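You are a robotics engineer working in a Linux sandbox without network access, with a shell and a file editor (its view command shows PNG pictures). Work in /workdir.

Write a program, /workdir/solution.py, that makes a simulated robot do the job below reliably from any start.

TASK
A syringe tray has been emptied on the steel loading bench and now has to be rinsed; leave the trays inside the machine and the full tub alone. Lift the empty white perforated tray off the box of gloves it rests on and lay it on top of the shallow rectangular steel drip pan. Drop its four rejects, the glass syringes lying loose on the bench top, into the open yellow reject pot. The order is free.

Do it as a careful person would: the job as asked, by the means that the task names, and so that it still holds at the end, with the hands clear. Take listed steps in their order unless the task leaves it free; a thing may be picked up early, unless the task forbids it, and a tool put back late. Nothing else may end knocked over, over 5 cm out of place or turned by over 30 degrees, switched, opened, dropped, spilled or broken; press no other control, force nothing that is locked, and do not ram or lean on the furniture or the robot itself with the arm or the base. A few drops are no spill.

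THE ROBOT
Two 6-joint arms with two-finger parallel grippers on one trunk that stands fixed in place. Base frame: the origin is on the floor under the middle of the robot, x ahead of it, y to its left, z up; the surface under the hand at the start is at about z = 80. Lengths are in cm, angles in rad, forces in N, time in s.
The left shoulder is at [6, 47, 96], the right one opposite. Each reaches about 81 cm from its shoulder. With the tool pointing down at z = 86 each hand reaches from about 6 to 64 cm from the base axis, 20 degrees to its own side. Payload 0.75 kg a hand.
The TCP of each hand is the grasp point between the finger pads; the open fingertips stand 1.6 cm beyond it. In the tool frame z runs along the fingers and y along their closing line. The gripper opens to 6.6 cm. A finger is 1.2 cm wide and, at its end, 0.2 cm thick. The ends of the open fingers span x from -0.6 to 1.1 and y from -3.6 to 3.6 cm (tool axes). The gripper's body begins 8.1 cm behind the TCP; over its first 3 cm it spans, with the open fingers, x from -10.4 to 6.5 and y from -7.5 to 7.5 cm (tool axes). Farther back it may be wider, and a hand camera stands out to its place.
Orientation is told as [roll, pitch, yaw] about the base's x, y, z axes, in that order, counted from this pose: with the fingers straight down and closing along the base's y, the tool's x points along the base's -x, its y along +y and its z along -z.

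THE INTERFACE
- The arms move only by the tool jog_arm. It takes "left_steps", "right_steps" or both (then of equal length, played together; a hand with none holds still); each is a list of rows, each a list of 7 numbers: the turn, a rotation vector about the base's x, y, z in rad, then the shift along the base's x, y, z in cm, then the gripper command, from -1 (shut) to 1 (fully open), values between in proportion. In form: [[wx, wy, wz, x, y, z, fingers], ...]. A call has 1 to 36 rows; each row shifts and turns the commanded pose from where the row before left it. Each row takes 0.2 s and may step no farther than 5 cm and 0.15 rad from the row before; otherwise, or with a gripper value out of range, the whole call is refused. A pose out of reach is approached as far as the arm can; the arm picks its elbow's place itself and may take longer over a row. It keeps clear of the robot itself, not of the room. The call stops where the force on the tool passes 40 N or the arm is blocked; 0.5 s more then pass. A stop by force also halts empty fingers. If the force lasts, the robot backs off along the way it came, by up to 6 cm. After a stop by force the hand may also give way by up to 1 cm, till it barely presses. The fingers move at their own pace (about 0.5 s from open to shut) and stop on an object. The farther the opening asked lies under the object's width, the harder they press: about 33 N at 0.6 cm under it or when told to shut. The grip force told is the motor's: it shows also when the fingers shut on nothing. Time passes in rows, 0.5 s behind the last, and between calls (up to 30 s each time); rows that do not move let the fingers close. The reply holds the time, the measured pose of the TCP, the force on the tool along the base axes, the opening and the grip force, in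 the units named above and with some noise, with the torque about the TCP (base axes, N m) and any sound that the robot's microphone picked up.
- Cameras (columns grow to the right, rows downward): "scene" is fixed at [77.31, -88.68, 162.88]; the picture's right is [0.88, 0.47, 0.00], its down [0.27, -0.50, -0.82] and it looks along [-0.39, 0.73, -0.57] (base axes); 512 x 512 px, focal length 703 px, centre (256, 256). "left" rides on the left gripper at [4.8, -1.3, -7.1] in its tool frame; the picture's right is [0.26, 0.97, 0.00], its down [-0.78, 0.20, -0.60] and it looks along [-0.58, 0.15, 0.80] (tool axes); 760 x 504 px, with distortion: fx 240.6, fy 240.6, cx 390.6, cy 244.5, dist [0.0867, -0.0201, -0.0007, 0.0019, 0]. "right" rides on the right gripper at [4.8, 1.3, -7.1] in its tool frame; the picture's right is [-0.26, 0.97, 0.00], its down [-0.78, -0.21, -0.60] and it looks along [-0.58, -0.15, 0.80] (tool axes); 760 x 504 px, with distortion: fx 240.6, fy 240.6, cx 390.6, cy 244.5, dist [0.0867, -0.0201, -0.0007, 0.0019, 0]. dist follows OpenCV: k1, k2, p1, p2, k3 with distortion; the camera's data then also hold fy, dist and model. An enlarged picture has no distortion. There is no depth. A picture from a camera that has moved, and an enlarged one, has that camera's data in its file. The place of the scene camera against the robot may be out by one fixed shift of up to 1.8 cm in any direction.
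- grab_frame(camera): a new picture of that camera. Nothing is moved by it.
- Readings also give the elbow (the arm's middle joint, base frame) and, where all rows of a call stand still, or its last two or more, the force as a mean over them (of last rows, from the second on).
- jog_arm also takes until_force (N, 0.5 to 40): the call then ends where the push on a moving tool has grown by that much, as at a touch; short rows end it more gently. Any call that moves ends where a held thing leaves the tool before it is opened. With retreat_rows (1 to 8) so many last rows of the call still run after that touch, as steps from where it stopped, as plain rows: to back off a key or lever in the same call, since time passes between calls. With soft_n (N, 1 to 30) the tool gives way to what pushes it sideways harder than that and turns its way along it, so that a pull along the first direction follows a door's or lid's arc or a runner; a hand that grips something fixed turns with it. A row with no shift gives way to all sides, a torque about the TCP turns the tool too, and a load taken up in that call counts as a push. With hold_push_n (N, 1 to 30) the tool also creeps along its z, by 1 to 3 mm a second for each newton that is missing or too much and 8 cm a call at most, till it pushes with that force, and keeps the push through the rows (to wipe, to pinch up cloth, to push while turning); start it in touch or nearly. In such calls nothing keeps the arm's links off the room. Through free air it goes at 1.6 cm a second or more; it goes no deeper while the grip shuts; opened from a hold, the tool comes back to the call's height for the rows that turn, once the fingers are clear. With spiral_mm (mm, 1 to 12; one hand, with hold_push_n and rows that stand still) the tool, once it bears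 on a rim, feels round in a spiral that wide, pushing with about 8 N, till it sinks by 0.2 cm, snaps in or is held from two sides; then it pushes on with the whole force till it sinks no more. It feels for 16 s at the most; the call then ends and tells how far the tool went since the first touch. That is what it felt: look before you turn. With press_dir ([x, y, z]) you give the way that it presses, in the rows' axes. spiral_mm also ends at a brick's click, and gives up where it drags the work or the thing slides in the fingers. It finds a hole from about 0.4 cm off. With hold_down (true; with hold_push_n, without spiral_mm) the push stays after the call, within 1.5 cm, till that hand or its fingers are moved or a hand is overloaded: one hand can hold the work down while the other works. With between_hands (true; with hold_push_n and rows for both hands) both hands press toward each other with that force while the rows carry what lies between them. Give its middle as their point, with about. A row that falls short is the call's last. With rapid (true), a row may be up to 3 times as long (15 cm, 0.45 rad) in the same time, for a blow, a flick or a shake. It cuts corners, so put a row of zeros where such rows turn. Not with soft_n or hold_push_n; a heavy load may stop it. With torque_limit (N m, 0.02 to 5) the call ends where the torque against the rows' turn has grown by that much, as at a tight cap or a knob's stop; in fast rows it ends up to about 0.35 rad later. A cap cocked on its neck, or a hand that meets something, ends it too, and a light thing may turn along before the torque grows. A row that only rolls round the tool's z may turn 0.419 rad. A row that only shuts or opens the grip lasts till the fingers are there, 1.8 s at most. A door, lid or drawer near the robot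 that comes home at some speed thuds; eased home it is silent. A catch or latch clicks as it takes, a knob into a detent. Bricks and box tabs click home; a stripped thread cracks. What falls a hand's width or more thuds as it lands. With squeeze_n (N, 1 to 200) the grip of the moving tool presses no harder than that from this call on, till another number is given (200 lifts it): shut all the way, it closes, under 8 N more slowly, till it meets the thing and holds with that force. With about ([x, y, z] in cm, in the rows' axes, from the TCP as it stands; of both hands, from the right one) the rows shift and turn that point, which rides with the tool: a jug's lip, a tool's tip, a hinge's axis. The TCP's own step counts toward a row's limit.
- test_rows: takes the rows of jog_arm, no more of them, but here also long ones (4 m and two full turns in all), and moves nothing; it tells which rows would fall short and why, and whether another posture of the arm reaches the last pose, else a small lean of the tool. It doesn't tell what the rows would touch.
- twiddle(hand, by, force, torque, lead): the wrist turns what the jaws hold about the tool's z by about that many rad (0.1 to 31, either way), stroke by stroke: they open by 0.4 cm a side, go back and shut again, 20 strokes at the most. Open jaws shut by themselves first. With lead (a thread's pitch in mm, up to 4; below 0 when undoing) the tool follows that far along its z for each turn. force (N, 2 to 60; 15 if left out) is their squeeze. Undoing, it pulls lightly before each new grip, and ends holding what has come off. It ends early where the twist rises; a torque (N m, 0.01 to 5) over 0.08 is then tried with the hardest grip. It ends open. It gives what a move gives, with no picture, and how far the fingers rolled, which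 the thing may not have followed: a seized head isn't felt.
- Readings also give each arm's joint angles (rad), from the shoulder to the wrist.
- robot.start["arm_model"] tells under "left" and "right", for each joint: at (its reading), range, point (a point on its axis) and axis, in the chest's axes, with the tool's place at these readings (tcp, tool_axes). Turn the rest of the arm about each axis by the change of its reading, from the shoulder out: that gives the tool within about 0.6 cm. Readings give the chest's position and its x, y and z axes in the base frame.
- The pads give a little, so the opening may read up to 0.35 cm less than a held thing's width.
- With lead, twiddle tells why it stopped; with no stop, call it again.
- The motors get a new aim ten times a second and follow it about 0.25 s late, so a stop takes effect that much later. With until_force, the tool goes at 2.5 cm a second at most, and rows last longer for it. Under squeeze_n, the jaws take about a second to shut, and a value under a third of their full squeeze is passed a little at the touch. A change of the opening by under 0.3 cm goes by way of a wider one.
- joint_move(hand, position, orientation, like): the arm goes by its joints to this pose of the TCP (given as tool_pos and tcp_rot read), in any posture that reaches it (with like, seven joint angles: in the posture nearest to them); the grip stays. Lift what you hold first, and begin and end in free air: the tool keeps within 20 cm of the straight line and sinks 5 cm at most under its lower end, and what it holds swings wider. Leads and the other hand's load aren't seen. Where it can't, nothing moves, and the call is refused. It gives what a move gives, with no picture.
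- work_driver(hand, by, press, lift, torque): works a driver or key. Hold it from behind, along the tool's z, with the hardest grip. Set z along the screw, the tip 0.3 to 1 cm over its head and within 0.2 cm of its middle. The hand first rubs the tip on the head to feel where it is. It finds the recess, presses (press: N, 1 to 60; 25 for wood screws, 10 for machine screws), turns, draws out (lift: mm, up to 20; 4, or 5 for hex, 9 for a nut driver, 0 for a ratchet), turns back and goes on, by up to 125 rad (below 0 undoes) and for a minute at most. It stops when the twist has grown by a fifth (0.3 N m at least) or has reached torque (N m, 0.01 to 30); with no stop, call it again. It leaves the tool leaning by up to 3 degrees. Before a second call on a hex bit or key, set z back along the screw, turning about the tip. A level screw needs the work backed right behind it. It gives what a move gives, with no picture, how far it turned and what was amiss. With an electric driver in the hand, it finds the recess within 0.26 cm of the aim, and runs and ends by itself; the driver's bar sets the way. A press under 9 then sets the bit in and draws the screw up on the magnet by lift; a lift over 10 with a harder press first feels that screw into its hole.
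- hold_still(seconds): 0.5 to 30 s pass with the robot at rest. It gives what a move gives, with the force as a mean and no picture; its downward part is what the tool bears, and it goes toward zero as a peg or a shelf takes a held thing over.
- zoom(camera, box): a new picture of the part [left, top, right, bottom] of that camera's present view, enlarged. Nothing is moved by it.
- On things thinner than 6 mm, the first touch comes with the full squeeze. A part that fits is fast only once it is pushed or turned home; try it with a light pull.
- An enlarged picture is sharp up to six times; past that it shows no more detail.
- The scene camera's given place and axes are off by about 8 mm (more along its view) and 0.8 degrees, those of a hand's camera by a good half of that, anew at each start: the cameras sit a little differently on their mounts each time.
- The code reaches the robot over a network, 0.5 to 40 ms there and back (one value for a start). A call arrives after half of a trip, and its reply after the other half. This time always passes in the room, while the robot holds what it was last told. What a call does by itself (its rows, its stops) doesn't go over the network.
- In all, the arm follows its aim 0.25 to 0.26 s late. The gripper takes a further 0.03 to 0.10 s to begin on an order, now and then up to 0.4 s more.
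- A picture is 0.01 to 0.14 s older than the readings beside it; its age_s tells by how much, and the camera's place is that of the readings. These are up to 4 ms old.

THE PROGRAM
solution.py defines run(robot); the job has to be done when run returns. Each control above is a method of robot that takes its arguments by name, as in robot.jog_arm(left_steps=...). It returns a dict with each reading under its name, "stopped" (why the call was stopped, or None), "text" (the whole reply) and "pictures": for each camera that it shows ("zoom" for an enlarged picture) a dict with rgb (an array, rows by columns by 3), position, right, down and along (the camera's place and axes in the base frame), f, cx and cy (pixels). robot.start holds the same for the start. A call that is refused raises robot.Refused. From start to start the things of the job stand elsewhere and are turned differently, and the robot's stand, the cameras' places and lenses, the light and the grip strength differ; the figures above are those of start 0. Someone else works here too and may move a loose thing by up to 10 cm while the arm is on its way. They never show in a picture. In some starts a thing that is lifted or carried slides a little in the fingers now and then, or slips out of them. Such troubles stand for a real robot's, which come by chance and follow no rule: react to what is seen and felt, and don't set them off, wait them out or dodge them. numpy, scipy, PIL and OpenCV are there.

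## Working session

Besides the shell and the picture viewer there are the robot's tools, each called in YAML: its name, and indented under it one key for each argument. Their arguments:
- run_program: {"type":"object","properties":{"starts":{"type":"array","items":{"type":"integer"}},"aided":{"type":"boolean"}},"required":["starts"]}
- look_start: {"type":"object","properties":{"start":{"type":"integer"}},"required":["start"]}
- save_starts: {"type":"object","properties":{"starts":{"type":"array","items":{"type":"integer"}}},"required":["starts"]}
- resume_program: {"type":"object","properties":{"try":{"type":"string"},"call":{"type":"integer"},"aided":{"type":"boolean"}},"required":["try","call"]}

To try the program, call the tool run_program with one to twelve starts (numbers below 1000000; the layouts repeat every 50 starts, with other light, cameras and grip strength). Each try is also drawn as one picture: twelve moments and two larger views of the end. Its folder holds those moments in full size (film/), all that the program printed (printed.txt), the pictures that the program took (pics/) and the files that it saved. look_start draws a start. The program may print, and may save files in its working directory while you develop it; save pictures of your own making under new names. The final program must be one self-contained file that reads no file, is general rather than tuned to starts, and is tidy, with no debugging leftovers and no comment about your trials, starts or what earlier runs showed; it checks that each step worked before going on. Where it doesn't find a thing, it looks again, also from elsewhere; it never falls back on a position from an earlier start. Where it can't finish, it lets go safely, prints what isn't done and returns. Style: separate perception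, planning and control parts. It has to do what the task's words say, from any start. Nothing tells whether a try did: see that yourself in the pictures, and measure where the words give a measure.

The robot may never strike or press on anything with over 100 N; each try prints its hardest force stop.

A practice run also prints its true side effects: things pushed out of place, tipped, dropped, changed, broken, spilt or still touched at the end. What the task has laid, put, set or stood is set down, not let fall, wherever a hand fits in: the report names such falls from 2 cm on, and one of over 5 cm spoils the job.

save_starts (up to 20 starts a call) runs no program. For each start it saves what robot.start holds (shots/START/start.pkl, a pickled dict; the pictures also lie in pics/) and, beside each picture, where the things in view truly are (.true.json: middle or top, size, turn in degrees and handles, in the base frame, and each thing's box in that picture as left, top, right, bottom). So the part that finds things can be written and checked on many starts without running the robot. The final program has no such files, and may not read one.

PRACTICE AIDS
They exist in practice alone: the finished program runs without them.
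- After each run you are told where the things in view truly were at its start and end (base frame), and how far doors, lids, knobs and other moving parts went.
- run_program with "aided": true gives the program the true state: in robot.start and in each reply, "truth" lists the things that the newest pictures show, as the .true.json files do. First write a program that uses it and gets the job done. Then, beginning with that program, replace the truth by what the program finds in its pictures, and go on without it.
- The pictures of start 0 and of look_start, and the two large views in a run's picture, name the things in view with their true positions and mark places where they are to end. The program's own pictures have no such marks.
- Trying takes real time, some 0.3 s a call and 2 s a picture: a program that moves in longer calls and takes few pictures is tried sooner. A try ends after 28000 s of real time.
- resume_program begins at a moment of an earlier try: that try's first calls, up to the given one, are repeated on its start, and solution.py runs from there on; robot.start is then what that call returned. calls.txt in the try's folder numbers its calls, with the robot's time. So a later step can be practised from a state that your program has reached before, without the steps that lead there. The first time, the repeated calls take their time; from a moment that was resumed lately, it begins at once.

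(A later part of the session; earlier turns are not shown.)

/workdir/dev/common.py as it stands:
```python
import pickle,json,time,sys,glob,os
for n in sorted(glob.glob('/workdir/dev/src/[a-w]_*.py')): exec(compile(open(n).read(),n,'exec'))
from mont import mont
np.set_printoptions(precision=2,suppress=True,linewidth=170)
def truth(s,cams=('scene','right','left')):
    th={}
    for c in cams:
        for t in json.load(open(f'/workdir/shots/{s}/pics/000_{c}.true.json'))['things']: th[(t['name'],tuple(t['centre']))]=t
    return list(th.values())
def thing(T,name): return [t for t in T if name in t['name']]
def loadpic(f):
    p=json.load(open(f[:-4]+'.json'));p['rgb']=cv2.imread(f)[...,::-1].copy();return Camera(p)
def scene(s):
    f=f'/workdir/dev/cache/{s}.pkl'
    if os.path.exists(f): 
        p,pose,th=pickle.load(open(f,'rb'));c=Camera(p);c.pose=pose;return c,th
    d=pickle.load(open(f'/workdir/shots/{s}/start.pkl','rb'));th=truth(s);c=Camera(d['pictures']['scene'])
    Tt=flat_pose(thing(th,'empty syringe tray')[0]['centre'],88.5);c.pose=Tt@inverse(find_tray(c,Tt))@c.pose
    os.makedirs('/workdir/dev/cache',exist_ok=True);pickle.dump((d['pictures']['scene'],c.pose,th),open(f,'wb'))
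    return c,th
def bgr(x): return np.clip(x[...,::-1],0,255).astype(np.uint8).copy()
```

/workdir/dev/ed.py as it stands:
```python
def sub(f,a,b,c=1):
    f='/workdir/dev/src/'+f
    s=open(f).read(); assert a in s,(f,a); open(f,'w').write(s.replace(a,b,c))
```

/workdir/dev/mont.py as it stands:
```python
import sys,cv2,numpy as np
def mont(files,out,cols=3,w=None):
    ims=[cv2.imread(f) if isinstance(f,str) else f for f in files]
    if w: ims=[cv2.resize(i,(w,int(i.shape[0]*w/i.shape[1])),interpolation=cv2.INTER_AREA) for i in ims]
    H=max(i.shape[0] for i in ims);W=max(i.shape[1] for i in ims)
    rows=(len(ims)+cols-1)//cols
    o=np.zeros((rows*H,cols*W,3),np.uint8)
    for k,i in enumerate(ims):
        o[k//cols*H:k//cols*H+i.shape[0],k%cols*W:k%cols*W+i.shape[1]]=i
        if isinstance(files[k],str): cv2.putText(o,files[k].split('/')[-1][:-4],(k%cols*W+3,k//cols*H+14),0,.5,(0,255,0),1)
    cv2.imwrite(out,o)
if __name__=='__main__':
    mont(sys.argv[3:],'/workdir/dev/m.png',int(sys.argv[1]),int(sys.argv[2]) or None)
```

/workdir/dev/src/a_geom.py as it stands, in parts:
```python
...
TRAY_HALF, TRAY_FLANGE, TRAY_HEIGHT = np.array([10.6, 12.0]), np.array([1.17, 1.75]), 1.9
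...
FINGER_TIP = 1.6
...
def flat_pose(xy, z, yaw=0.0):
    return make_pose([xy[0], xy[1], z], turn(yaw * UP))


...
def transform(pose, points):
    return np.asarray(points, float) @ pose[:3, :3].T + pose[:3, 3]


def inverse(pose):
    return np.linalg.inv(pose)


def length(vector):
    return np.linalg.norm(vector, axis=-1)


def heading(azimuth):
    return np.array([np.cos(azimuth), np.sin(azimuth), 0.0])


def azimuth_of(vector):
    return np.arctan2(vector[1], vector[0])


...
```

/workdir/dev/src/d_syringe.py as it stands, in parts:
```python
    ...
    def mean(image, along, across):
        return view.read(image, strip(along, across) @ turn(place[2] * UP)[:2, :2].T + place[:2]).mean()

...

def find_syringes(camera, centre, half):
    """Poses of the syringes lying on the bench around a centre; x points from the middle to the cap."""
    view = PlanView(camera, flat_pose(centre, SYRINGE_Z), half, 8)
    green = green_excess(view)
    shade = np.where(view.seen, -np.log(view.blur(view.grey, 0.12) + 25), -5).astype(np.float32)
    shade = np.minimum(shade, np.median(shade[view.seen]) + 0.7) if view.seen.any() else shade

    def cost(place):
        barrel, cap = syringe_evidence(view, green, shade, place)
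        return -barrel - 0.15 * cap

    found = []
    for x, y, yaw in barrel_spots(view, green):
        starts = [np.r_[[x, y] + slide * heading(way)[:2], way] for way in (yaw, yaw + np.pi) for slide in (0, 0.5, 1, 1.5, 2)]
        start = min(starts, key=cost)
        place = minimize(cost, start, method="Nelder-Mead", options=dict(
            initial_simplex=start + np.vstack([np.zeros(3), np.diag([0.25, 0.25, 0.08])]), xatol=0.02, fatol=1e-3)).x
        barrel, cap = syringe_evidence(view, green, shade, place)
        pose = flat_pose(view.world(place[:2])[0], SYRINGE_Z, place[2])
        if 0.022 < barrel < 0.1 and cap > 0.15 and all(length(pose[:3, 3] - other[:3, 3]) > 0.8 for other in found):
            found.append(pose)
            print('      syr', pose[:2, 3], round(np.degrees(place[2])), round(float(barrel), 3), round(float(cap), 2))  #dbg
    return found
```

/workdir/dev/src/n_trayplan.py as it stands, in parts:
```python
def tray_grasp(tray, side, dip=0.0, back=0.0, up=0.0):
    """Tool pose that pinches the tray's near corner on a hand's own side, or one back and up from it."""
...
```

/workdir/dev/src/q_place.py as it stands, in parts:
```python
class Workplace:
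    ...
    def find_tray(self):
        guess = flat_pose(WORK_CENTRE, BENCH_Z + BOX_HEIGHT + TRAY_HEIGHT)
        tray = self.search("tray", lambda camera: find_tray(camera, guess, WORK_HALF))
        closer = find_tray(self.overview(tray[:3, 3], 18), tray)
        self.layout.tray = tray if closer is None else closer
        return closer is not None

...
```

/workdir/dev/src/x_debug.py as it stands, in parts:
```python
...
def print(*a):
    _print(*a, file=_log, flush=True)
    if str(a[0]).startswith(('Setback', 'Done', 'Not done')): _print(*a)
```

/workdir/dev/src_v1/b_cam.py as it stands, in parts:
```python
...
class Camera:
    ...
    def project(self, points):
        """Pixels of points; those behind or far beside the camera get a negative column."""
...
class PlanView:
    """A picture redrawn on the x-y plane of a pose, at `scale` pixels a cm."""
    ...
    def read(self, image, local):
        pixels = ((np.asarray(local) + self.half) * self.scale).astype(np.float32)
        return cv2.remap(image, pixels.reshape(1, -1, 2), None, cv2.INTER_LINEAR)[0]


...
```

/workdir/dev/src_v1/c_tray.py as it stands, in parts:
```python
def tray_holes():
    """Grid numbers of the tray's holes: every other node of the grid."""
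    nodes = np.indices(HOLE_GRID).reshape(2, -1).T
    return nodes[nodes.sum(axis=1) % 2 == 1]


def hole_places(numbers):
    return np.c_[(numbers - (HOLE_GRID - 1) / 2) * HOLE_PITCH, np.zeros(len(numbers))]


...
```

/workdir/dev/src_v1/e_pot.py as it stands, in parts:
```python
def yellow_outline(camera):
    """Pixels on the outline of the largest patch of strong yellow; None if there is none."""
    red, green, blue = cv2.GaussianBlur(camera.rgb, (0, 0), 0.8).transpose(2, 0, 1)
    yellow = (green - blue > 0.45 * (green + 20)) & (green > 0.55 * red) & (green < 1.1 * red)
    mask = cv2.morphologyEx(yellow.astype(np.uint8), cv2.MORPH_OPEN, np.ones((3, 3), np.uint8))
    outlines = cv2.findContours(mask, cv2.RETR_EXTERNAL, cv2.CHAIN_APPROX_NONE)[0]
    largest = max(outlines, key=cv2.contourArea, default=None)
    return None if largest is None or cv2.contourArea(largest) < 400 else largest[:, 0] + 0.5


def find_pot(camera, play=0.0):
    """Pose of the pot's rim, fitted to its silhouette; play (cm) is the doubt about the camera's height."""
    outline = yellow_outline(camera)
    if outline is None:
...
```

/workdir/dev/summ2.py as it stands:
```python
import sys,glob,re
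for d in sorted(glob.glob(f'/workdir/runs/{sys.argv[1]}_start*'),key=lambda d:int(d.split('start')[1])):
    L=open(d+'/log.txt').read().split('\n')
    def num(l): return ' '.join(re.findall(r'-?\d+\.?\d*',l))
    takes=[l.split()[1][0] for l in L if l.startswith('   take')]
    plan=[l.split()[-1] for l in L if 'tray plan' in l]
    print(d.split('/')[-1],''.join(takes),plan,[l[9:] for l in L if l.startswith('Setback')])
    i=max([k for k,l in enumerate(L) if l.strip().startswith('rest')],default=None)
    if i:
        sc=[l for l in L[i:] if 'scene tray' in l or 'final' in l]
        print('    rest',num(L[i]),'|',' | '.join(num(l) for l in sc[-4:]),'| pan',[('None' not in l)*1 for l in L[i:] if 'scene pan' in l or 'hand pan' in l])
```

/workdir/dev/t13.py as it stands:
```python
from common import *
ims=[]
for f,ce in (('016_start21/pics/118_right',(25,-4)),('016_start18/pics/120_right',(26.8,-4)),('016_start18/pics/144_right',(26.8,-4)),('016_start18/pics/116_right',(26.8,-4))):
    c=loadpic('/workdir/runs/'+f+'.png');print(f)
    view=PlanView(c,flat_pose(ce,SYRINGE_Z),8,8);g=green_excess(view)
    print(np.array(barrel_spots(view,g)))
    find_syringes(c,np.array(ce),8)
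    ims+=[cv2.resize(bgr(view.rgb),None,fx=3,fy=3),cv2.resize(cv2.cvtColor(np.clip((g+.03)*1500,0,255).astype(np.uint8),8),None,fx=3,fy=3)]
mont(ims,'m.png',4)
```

View /workdir/dev/m.png

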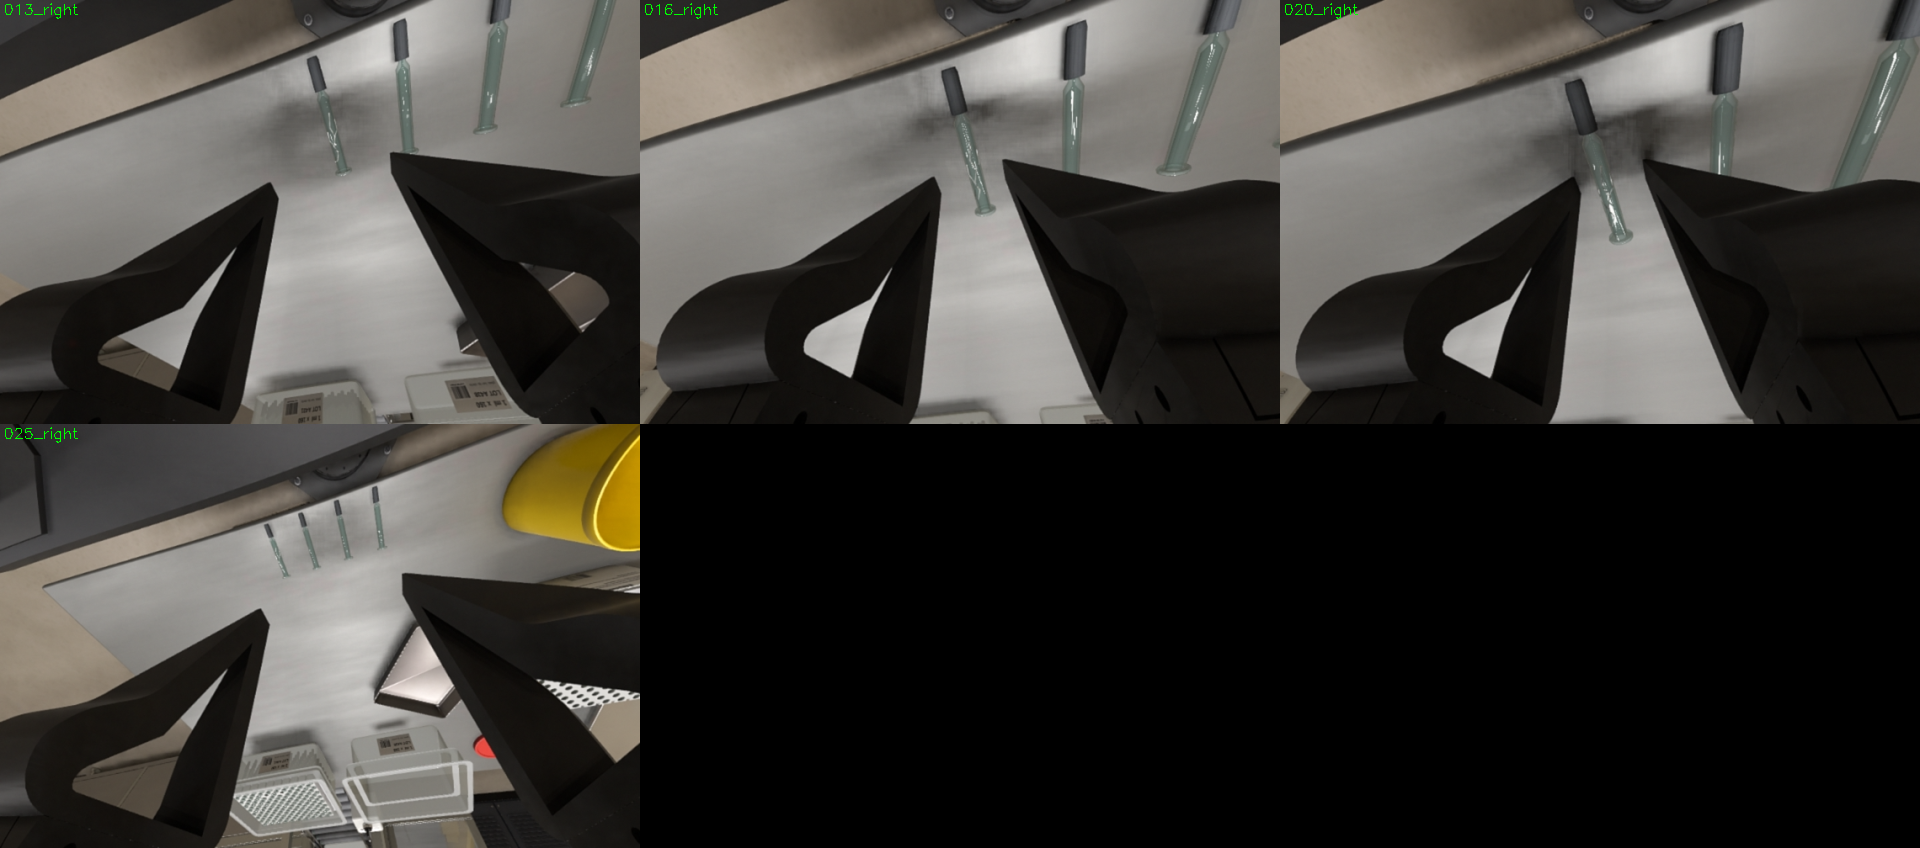

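```bash
cd /workdir/dev; cat > t14.py <<'E'
from common import *
import re
def find_fingertip(camera, tray, side):
    grasp = tray_grasp(np.eye(4), side)
    tip = transform(grasp, [0.25, 0, FINGER_TIP])[:2]
    view = PlanView(camera, tray @ flat_pose(tip, 0), 3.0, 10)
    places = transform(inverse(tray), view.points)[..., :2]
    face = (cKDTree(hole_places(tray_holes())[:, :2]).query(places)[0] > 0.62) & np.all(np.abs(places) < TRAY_HALF - TRAY_FLANGE - 0.5, axis=-1)
    dark = face & (view.grey < 0.62 * np.percentile(view.grey[face], 80))
    if dark.sum() < 15: return None, view
    depth = (places[dark] - tip) @ grasp[:2, 2]
    end = depth > np.percentile(depth, 99) - 0.8
    lateral=((places[dark]-tip)[end] @ grasp[:2,0]).mean()
    view.rgb[dark]=view.rgb[dark]*.5+[120,0,0]
    return (np.percentile(depth,99), lateral), view
ims=[]
for d in sorted(glob.glob('/workdir/runs/01[346]_start*')):
    L=open(d+'/log.txt').read()
    zs=sorted(glob.glob(d+'/pics/*_zoom.png'))
    # zooms of a lifted tray
    out=[];last=None
    m=re.findall(r'scene tray \(array\(\[(.*?)\]',L)
    G=[np.array([float(x) for x in a.split(',')]) for a in m]
    G=[g for g in G if 86.5<g[2]]
    if not G: continue
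    g=[g for g in G if 89<g[2]<95 and g[1]<10]
    if not g: continue
    g=g[-1]
    for f in zs[::-1]:
        c=loadpic(f)
        ctr=c.project(g)
        if length(ctr-c.size/2)>60: continue
        T=find_tray(c,flat_pose(g[:2],g[2]))
        if T is None or abs(T[2,3]-g[2])>1.6: continue
        r,v=find_fingertip(c,T,'right');print(d[-12:],f[-12:],np.round(r,2) if r else None)
        ims.append(cv2.resize(bgr(v.rgb),None,fx=4,fy=4));break
mont(ims,'m.png',7)
E
time python3 t14.py
```

```text
Traceback (most recent call last):
  File "/workdir/dev/t14.py", line 18, in <module>
    L=open(d+'/log.txt').read()
      ~~~~^^^^^^^^^^^^^^
FileNotFoundError: [Errno 2] No such file or directory: '/workdir/runs/013_start0/log.txt'

real	0m1.429s
user	0m1.159s
sys	0m0.216s
```

View /workdir/dev/m.png

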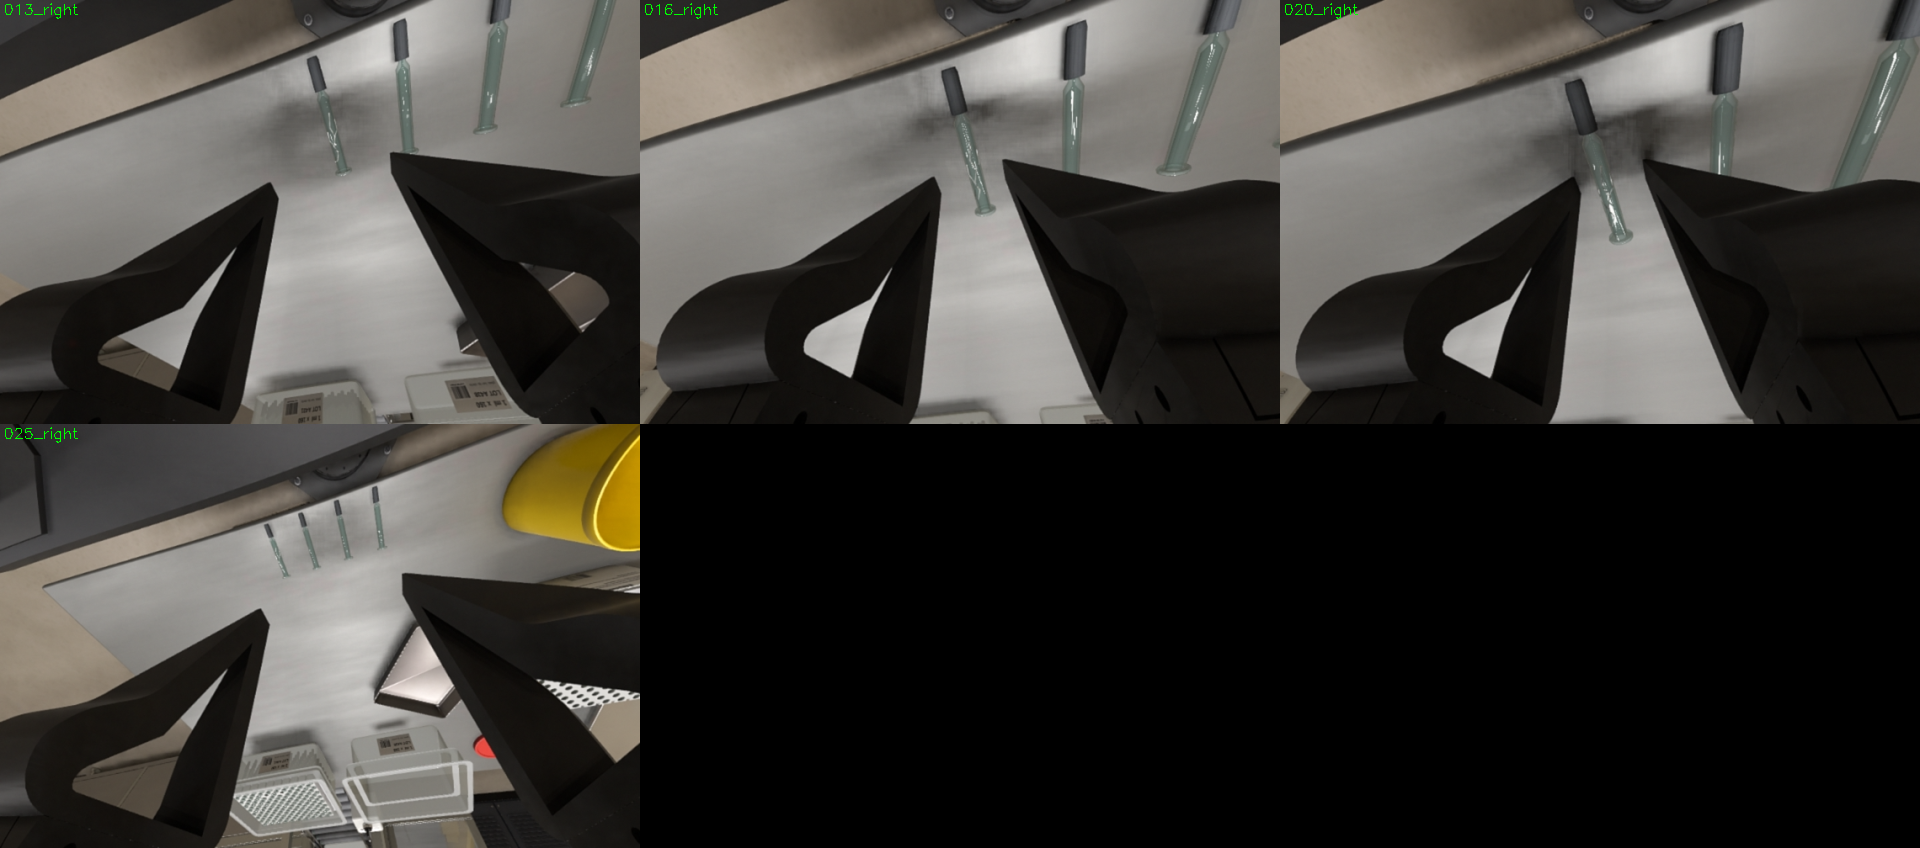

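```bash
cd /workdir/dev; sed -i 's/01\[346\]_start/01[46]_start/' t14.py; time python3 t14.py
```

```text
/014_start10 189_zoom.png [-0.15  0.22]
/014_start12 181_zoom.png None
s/014_start5 181_zoom.png [-0.01  0.16]
s/014_start6 167_zoom.png [ 0.88 -0.41]
s/014_start7 167_zoom.png [ 0.76 -0.38]
s/014_start8 172_zoom.png [ 0.51 -0.08]
/016_start11 238_zoom.png [0.06 0.78]
/016_start13 190_zoom.png [ 0.33 -0.29]
/016_start14 186_zoom.png [ 0.64 -0.43]
/016_start15 190_zoom.png [-0.02 -0.12]
/016_start16 197_zoom.png [-0.1  0. ]
/016_start17 186_zoom.png [ 0.37 -0.53]
/016_start19 164_zoom.png [ 0.06 -0.04]
/016_start20 183_zoom.png [ 0.36 -0.07]
/016_start21 222_zoom.png [ 0.37 -0.16]
s/016_start6 170_zoom.png [ 1.04 -0.45]
s/016_start7 183_zoom.png [0.1  0.01]
real	0m26.701s
user	0m24.235s
sys	0m2.295s
```

View /workdir/dev/m.png

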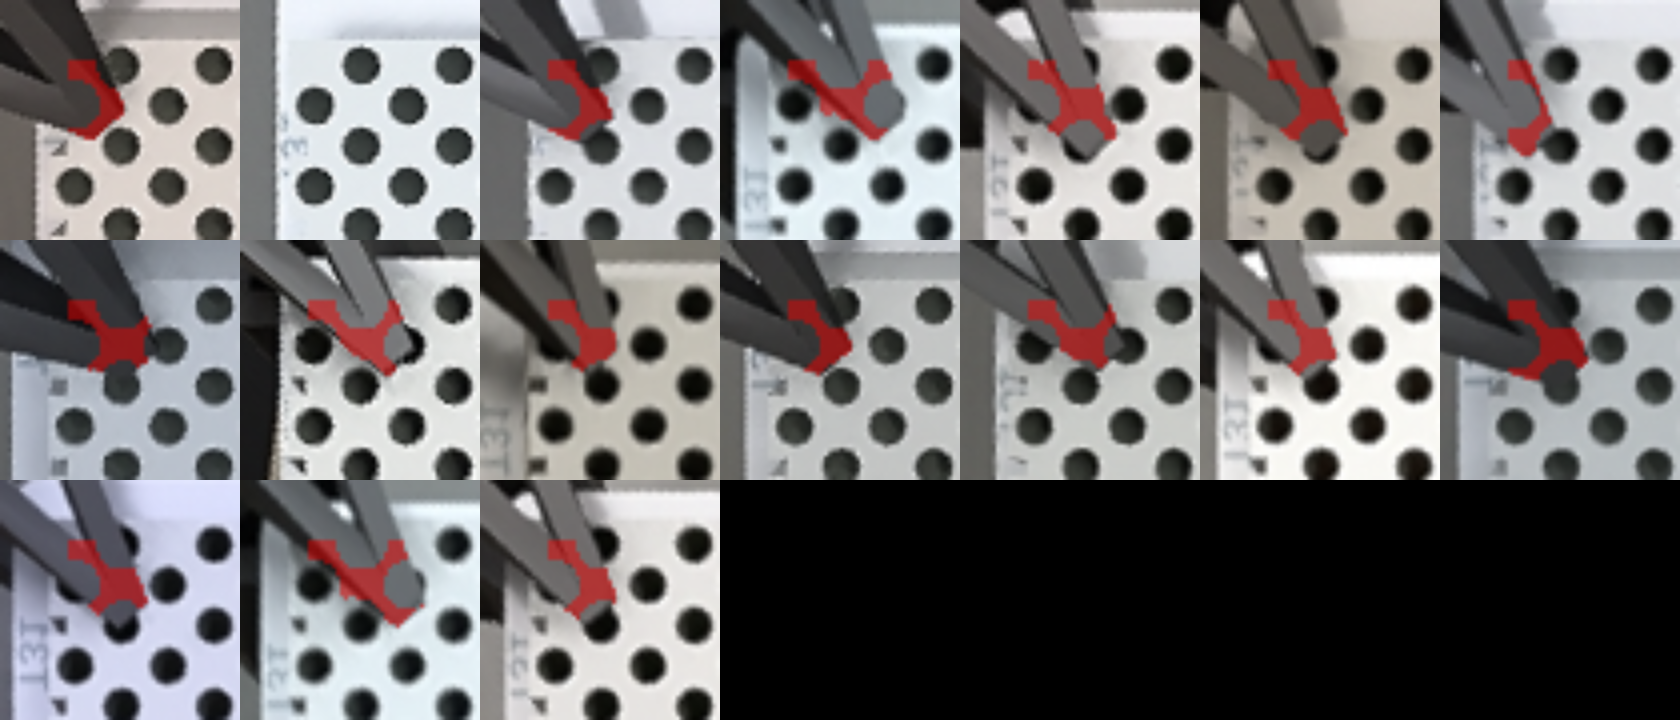

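```bash
cd /workdir/dev; python3 summ2.py 016 | cut -c1-330; python3 summ2.py 014 | cut -c1-330; cat t11.py t6.py | head -70
```

```text
016_start6 rrrr ['right', 'right', 'right', 'right', 'right'] ["the right hand's camera does not see the tray", "the right hand's camera does not see the tray", "the right hand's camera does not see the tray", "the right hand's camera does not see the tray"]
    rest 52.08 -16.09 84.7 0. 0. 0. | 54.39 -24.2 84.54 0.3 1. 5. | 54.39 -24.2 84.54 0.3 1. 5. | 54.39 -24.2 84.54 0.3 1. 5. | 54.39 -24.2 84.54 0.3 1. 5. | pan [1, 1]
016_start7 rrrr ['left'] []
    rest 42.59 -9. 84.7 0. 0. 24. | 42.48 -8.79 84.67 0. 0. 23.9 | 42.48 -8.79 84.66 -0. 0. 24. | 42.48 -8.79 84.67 0. 0. 23.9 | 42.48 -8.79 84.66 -0. 0. 23.9 | pan [0, 1]
016_start11 lllrl ['left'] []
    rest 46.92 -8.71 84.7 0. 0. 16. | 46.89 -8.29 84.67 0. -0. 16.2 | 46.89 -8.29 84.67 0. -0. 16.2 | 46.89 -8.29 84.67 0. -0. 16.2 | 46.89 -8.28 84.67 0. -0. 16.2 | pan [0, 0]
016_start13 rrrr ['left'] []
    rest 53.99 6.4 84.7 0. 0. 0. | 54.07 6.62 84.67 0.1 0. 0.1 | 54.07 6.62 84.67 0.1 0. 0.1 | 54.07 6.62 84.68 0.1 -0. 0.1 | 54.07 6.62 84.68 0. -0. 0.1 | pan [0, 1]
016_start14 rrrr ['left'] []
    rest 44.67 -3.26 84.7 0. 0. 0. | 44.92 -3.01 84.69 0. -0. 0.3 | 44.92 -3.01 84.69 0. -0. 0.3 | 44.92 -3.01 84.69 0. -0. 0.3 | 44.92 -3.02 84.68 0. -0. 0.3 | pan [0, 1]
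016_start15 rrrr ['left'] []
    rest 46.18 -2.21 84.7 0. 0. 0. | 46.39 -1.84 84.68 0. 0. 0.5 | 46.39 -1.84 84.68 0. 0. 0.5 | 46.39 -1.84 84.69 0. 0. 0.5 | 46.39 -1.83 84.68 0. 0. 0.5 | pan [0, 0]
016_start16 rrrrr ['left'] ['the right arm was held up: stopped in row 1 (right hand): the force on the tool passed its limit at 40 N (the readings are from after the stop); the commanded pose is now the measured one']
    rest 53.61 1.85 84.7 0. 0. 0. | 53.87 1.93 84.71 0. -0. -0.2 | 53.87 1.93 84.71 0. -0. -0.2 | 53.87 1.93 84.71 0. -0. -0.2 | 53.87 1.93 84.71 0. -0. -0.3 | pan [0, 1]
016_start17 rrrr ['left'] []
    rest 56.11 -9.58 84.7 0. 0. 4. | 56.4 -9.2 84.69 0. 0. 4.3 | 56.4 -9.2 84.69 0. 0. 4.3 | 56.4 -9.2 84.69 0. 0. 4.3 | 56.4 -9.2 84.69 0. 0. 4.3 | pan [0, 1]
016_start18 rrrrrr ['left'] ['the syringe is not where it was seen', 'the syringe is not where it was seen', 'the pot is not where it was seen', 'the pot is not where it was seen', 'the pot is not where it was seen', 'the pot is not where it was seen', 'the pot is not where it was seen', 'the pot is not where it was seen', 'the 
    rest 51.87 -4.16 84.7 0. 0. 0. | 52.07 -3.85 84.67 0.6 -0.6 -0.2 | 52.07 -3.85 84.67 0.6 -0.6 -0.2 | 52.07 -3.86 84.67 0.6 -0.6 -0.2 | 52.07 -3.85 84.67 0.6 -0.6 -0.2 | pan [0, 1]
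016_start19 rrrr ['right'] []
    rest 49.8 -7.87 84.7 0. 0. 8. | 50.06 -7.41 84.68 -0. 0. 7.1 | 50.06 -7.41 84.68 -0. 0. 7.1 | 50.06 -7.41 84.68 0. 0. 7.1 | 50.06 -7.41 84.68 -0. 0. 7.1 | pan [1, 1]
016_start20 rrrr ['left'] ['things have been moved']
    rest 46.04 -2.23 84.7 0. 0. -4. | 46.09 -2.02 84.67 0.6 -0.9 -4.4 | 46.09 -2.02 84.67 0.6 -0.9 -4.4 | 46.09 -2.03 84.67 0.6 -0.9 -4.4 | 46.09 -2.02 84.66 0.6 -0.9 -4.4 | pan [0, 1]
016_start21 rrrrrrr ['left'] ['the syringe is not where it was seen', 'the syringe is not where it was seen', 'the syringe is not where it was seen']
    rest 57.46 3.06 84.7 0. 0. 0. | 58.04 3.36 84.69 -0. 0. -1. | 58.04 3.36 84.69 -0. 0. -1. | 58.04 3.36 84.69 -0. 0. -1. | 58.04 3.36 84.68 -0. 0. -1. | pan [0, 1]
014_start5 rrrr ["'right')"] []
    rest 52.24 -17. 84.7 0. 0. 20. | 52.27 -16.4 88.47 -9.2 5.6 20.4 | 52.42 -16.52 87.29 -9.2 5.6 19.8 | 52.3 -16.66 84.75 0. -0. 19.7 | 52.28 -16.66 84.72 0. 0. 19.7 | pan [1, 0, 0, 0, 0, 0]
014_start6 rrrr ["'right')"] []
    rest 52. -16.02 84.7 0. 0. -4. | 52.39 -15.82 88.68 -8.1 7.8 -4.3 | 52.16 -15.59 87.25 -7.6 8.1 -4. | 52.49 -15.77 84.67 0. 0. -3.5 | 51.69 -17.13 84.65 0.8 -0.7 -3.6 | pan [1, 1, 1, 0, 0, 0]
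014_start7 rrrr ["'right')"] ['the pan is nowhere to be seen', 'the pan is nowhere to be seen', 'the pan is nowhere to be seen', 'the pan is nowhere to be seen']
    rest 42.35 -9.77 84.7 0. 0. 24. | 42.09 -9.18 88.09 -9.9 6.3 24.1 | 42.31 -9.08 87.29 -9.6 5.9 24.4 | 42.31 -9.45 84.66 -0. 0. 24.3 | 43.77 -13.77 84.6 1.1 -0.2 35.2 | pan [1, 1, 1, 0, 0, 0]
014_start8 rrrr ["'right')"] []
    rest 45.95 -19.94 84.7 0. 0. 16. | 46.1 -19.62 87.4 -10. 6.3 15.7 | 46.27 -19.45 86.55 -9.1 6.2 15.7 | 46.1 -19.64 84.68 0. 0.1 15.1 | 46.16 -19.75 84.67 0. 0.1 15.8 | pan [0, 1, 0, 0, 0, 0]
014_start9 rrrr ["'right')"] []
    rest 49.36 -10.55 84.7 0. 0. 0. | 49.39 -10.21 87.59 -8.5 7.8 0.1 | 49.56 -10.04 86.59 -8.5 7.3 0.2 | 49.59 -9.98 84.65 0. -0. 0.6 | 48.95 -10.63 84.63 0. -0. -0.1 | pan [0, 1, 0, 0, 0, 0]
014_start10 rrrr ["'right')"] []
    rest 46.71 -9.92 84.7 0. 0. 12. | 46.65 -9.71 88.05 -8.9 7.1 12.1 | 47. -9.6 87.05 -9.1 6.5 11.9 | 47.06 -9.36 84.7 0. 0. 12. | 47.07 -9.35 84.7 0. 0. 12. | pan [0, 0, 0, 0, 0, 0]
014_start11 lllrl ["'right')", "'right')", "'right')", "'right')", "'right')"] ['the right arm was held up: out of reach', 'the right arm was held up: out of reach', 'the right arm was held up: out of reach', 'the right arm was held up: out of reach', 'the right arm was held up: out of reach']
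014_start12 llll ["'left')"] []
    rest 58.45 -12.52 84.7 0. 0. 12. | 59. -12.86 88.91 7.1 7.9 12.3 | 58.72 -12.79 86.78 7.1 7.6 12. | 58.61 -12.89 84.72 -0. -0. 12.5 | 58.62 -12.9 84.73 -0. -0. 12.5 | pan [1, 0, 0, 0, 0, 0]
from t6 import *
import io,contextlib
for s in range(40):
    Ly=layout(s)
    with contextlib.redirect_stdout(io.StringIO()) as o:
        P={h:plan_pinch(K[h],Ly,h) for h in K}
    L={h:plan_laying(K[h],Ly,h) for h in K}
    r=L['right'][1]
    Ly.tray=r
    with contextlib.redirect_stdout(io.StringIO()) as o2:
        P2=plan_pinch(K['right'],Ly,'right')
    print(s,{h[0]:P[h] and round(float(P[h]),1) for h in K},{h[0]:L[h] and round(float(L[h][0]),1) for h in K},'yaw',round(np.degrees(azimuth_of(r[:3,0]))),'off',round(length(r[:2,3]-Ly.pan[:2,3]),1),'re',P2 and round(P2,1),' '.join(o2.getvalue().split()[2:]))
from common import *
rad=np.radians
d0=pickle.load(open('/workdir/shots/0/start.pkl','rb'))
K={h:Kinematics(d0['arm_model'][h],np.array(d0['chest position'])) for h in ('left','right')}
def layout(s):
    T=truth(s);c=thing(T,'empty syringe tray')[0]['centre'];p=thing(T,'pan')[0]
    return Layout(flat_pose(c,88.5),flat_pose(c,86.6),flat_pose(p['centre'],82.8,rad(p['yaw']-90)),flat_pose(thing(T,'reject pot')[0]['centre'],91.7))
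def release(Ly,az,dip,roll,off,back=0):
    u=heading(az);ax=tool_axes(az,dip,roll)
    tip=Ly.pan[:3,3]-u*(10.8+off+back);tip[2]=82.8-3.4*np.sin(dip)-.3
    down=ax[:,1]*-np.sign(ax[2,1])
    return make_pose(tip-3.3*down-1.6*ax[:,2],ax)
if __name__=='__main__':
  print(K['left'].limits,K['left'].shoulder)
  for s in range(40):
    Ly=layout(s);out=[]
    for h in ('left',):
      for dip in (24,34):
       for roll in (-1,1):
        line=''
        for az in range(-130,31,5):
            best=-9
            for off in (0,1,2):
                P=[release(Ly,rad(az),rad(dip),roll*np.pi/2,off,b) for b in (0,4)]
                q=[K[h].solve(p,[0,0,0,0,-1],-9) for p in P]
                if any(x is None or x[2]<K[h].limits[2,0] or x[2]>K[h].limits[2,1] for x in q): continue
                c=min(Ly.arm_clearance(K[h],x,('pot','box','stand')) for x in q)
                f=Ly.clearance(transform(P[0],finger_points(6.6)),('pan','box'))
                best=max(best,c if f>.6 else -5)
            line+=' ' if best==-9 else 'f' if best==-5 else '.' if best<.5 else str(min(9,int(best+.5)))
        out.append(line)
    print('%2d'%s,'|'.join(out))
```

```bash
cd /workdir/dev; cat ed.py; cp -r src src_v2; cat > p1.py <<'E'
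from ed import sub
# syringes
sub('d_syringe.py','def find_syringes(camera, centre, half):','def find_syringes(camera, centre, half, least_cap=0.15):')
sub('d_syringe.py','for way in (yaw, yaw + np.pi) for slide in (0, 0.5, 1, 1.5, 2)]','for way in (yaw, yaw + np.pi)\n                  for slide in np.arange(-1, 3.6, 0.5)]')
sub('d_syringe.py','and cap > 0.15 and all(','and least_cap < cap < 1 and all(')
# pot
sub('e_pot.py','''    """Pixels on the outline of the largest patch of strong yellow; None if there is none."""''','''    """Pixels on the outline of the largest patch of strong yellow, with its cut-off parts; None if there is none."""''')
sub('e_pot.py','''    largest = max(outlines, key=cv2.contourArea, default=None)
    return None if largest is None or cv2.contourArea(largest) < 400 else largest[:, 0] + 0.5
''','''    largest = max(outlines, key=cv2.contourArea, default=None)
    if largest is None or cv2.contourArea(largest) < 400:
        return None
    area, tree = cv2.contourArea(largest), cKDTree(largest[:, 0])
    return np.vstack([part[:, 0] + 0.5 for part in outlines
                      if cv2.contourArea(part) > 0.05 * area and tree.query(part[:, 0])[0].min() < 0.5 * np.sqrt(area)])
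''')
open('src/c_tray.py','a').write('''
def find_fingertip(camera, tray, expected):
    """How far the dark tip of a finger on the tray's top face lies from that of an expected tool pose; None if unseen."""
    grasp = inverse(tray) @ expected
    along, tip = heading(azimuth_of(grasp[:3, 2]))[:2], transform(grasp, [0.25, 0, FINGER_TIP])[:2]
    view = PlanView(camera, tray @ flat_pose(tip, 0), 3.0, 10)
    places = transform(inverse(tray), view.points)[..., :2]
    face = ((cKDTree(hole_places(tray_holes())[:, :2]).query(places)[0] > 0.62)
            & np.all(np.abs(places) < TRAY_HALF - TRAY_FLANGE - 0.5, axis=-1))
    dark = places[face & (view.grey < 0.62 * np.percentile(view.grey[face], 80))] - tip
    if len(dark) < 15:
        return None
    depth = np.percentile(dark @ along, 99)
    end = dark[dark @ along > depth - 0.8].mean(axis=0)
    return tray[:3, :2] @ (end + (depth - end @ along) * along)

''')
E
python3 p1.py; tail -c 300 src/c_tray.py; python3 t13.py; cat > t15.py <<'E'
from common import *
for f in ('157','161','032','065','098'):
    c=loadpic(f'/workdir/runs/016_start18/pics/{f}_right.png');p=find_pot(c,1.0);print(f,None if p is None else p[:3,3])
c=loadpic('/workdir/runs/016_start21/pics/118_right.png');find_syringes(c,np.array([25,-4]),8,.0)
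E
python3 t15.py
```

```text
def sub(f,a,b,c=1):
    f='/workdir/dev/src/'+f
    s=open(f).read(); assert a in s,(f,a); open(f,'w').write(s.replace(a,b,c))
1))
    dark = places[face & (view.grey < 0.62 * np.percentile(view.grey[face], 80))] - tip
    if len(dark) < 15:
        return None
    depth = np.percentile(dark @ along, 99)
    end = dark[dark @ along > depth - 0.8].mean(axis=0)
    return tray[:3, :2] @ (end + (depth - end @ along) * along)

016_start21/pics/118_right
[[1.92 0.89 0.  ]]
016_start18/pics/120_right
[[1.37 1.05 0.  ]]
      syr [25.25 -3.13] 183 0.036 0.6
016_start18/pics/144_right
[[1.33 1.06 0.  ]]
      syr [25.25 -3.11] 183 0.035 0.6
016_start18/pics/116_right
[[-0.49  0.84  0.13]
 [ 0.98  0.91  0.  ]]
      syr [25.27 -3.21] 182 0.037 0.52
157 [25.63  8.75 91.44]
161 [25.62  8.71 91.5 ]
032 [25.63  8.75 91.41]
065 [25.69  8.78 91.32]
098 [25.76  8.8  91.33]
      syr [26.23 -3.16] 180 0.037 0.1
```

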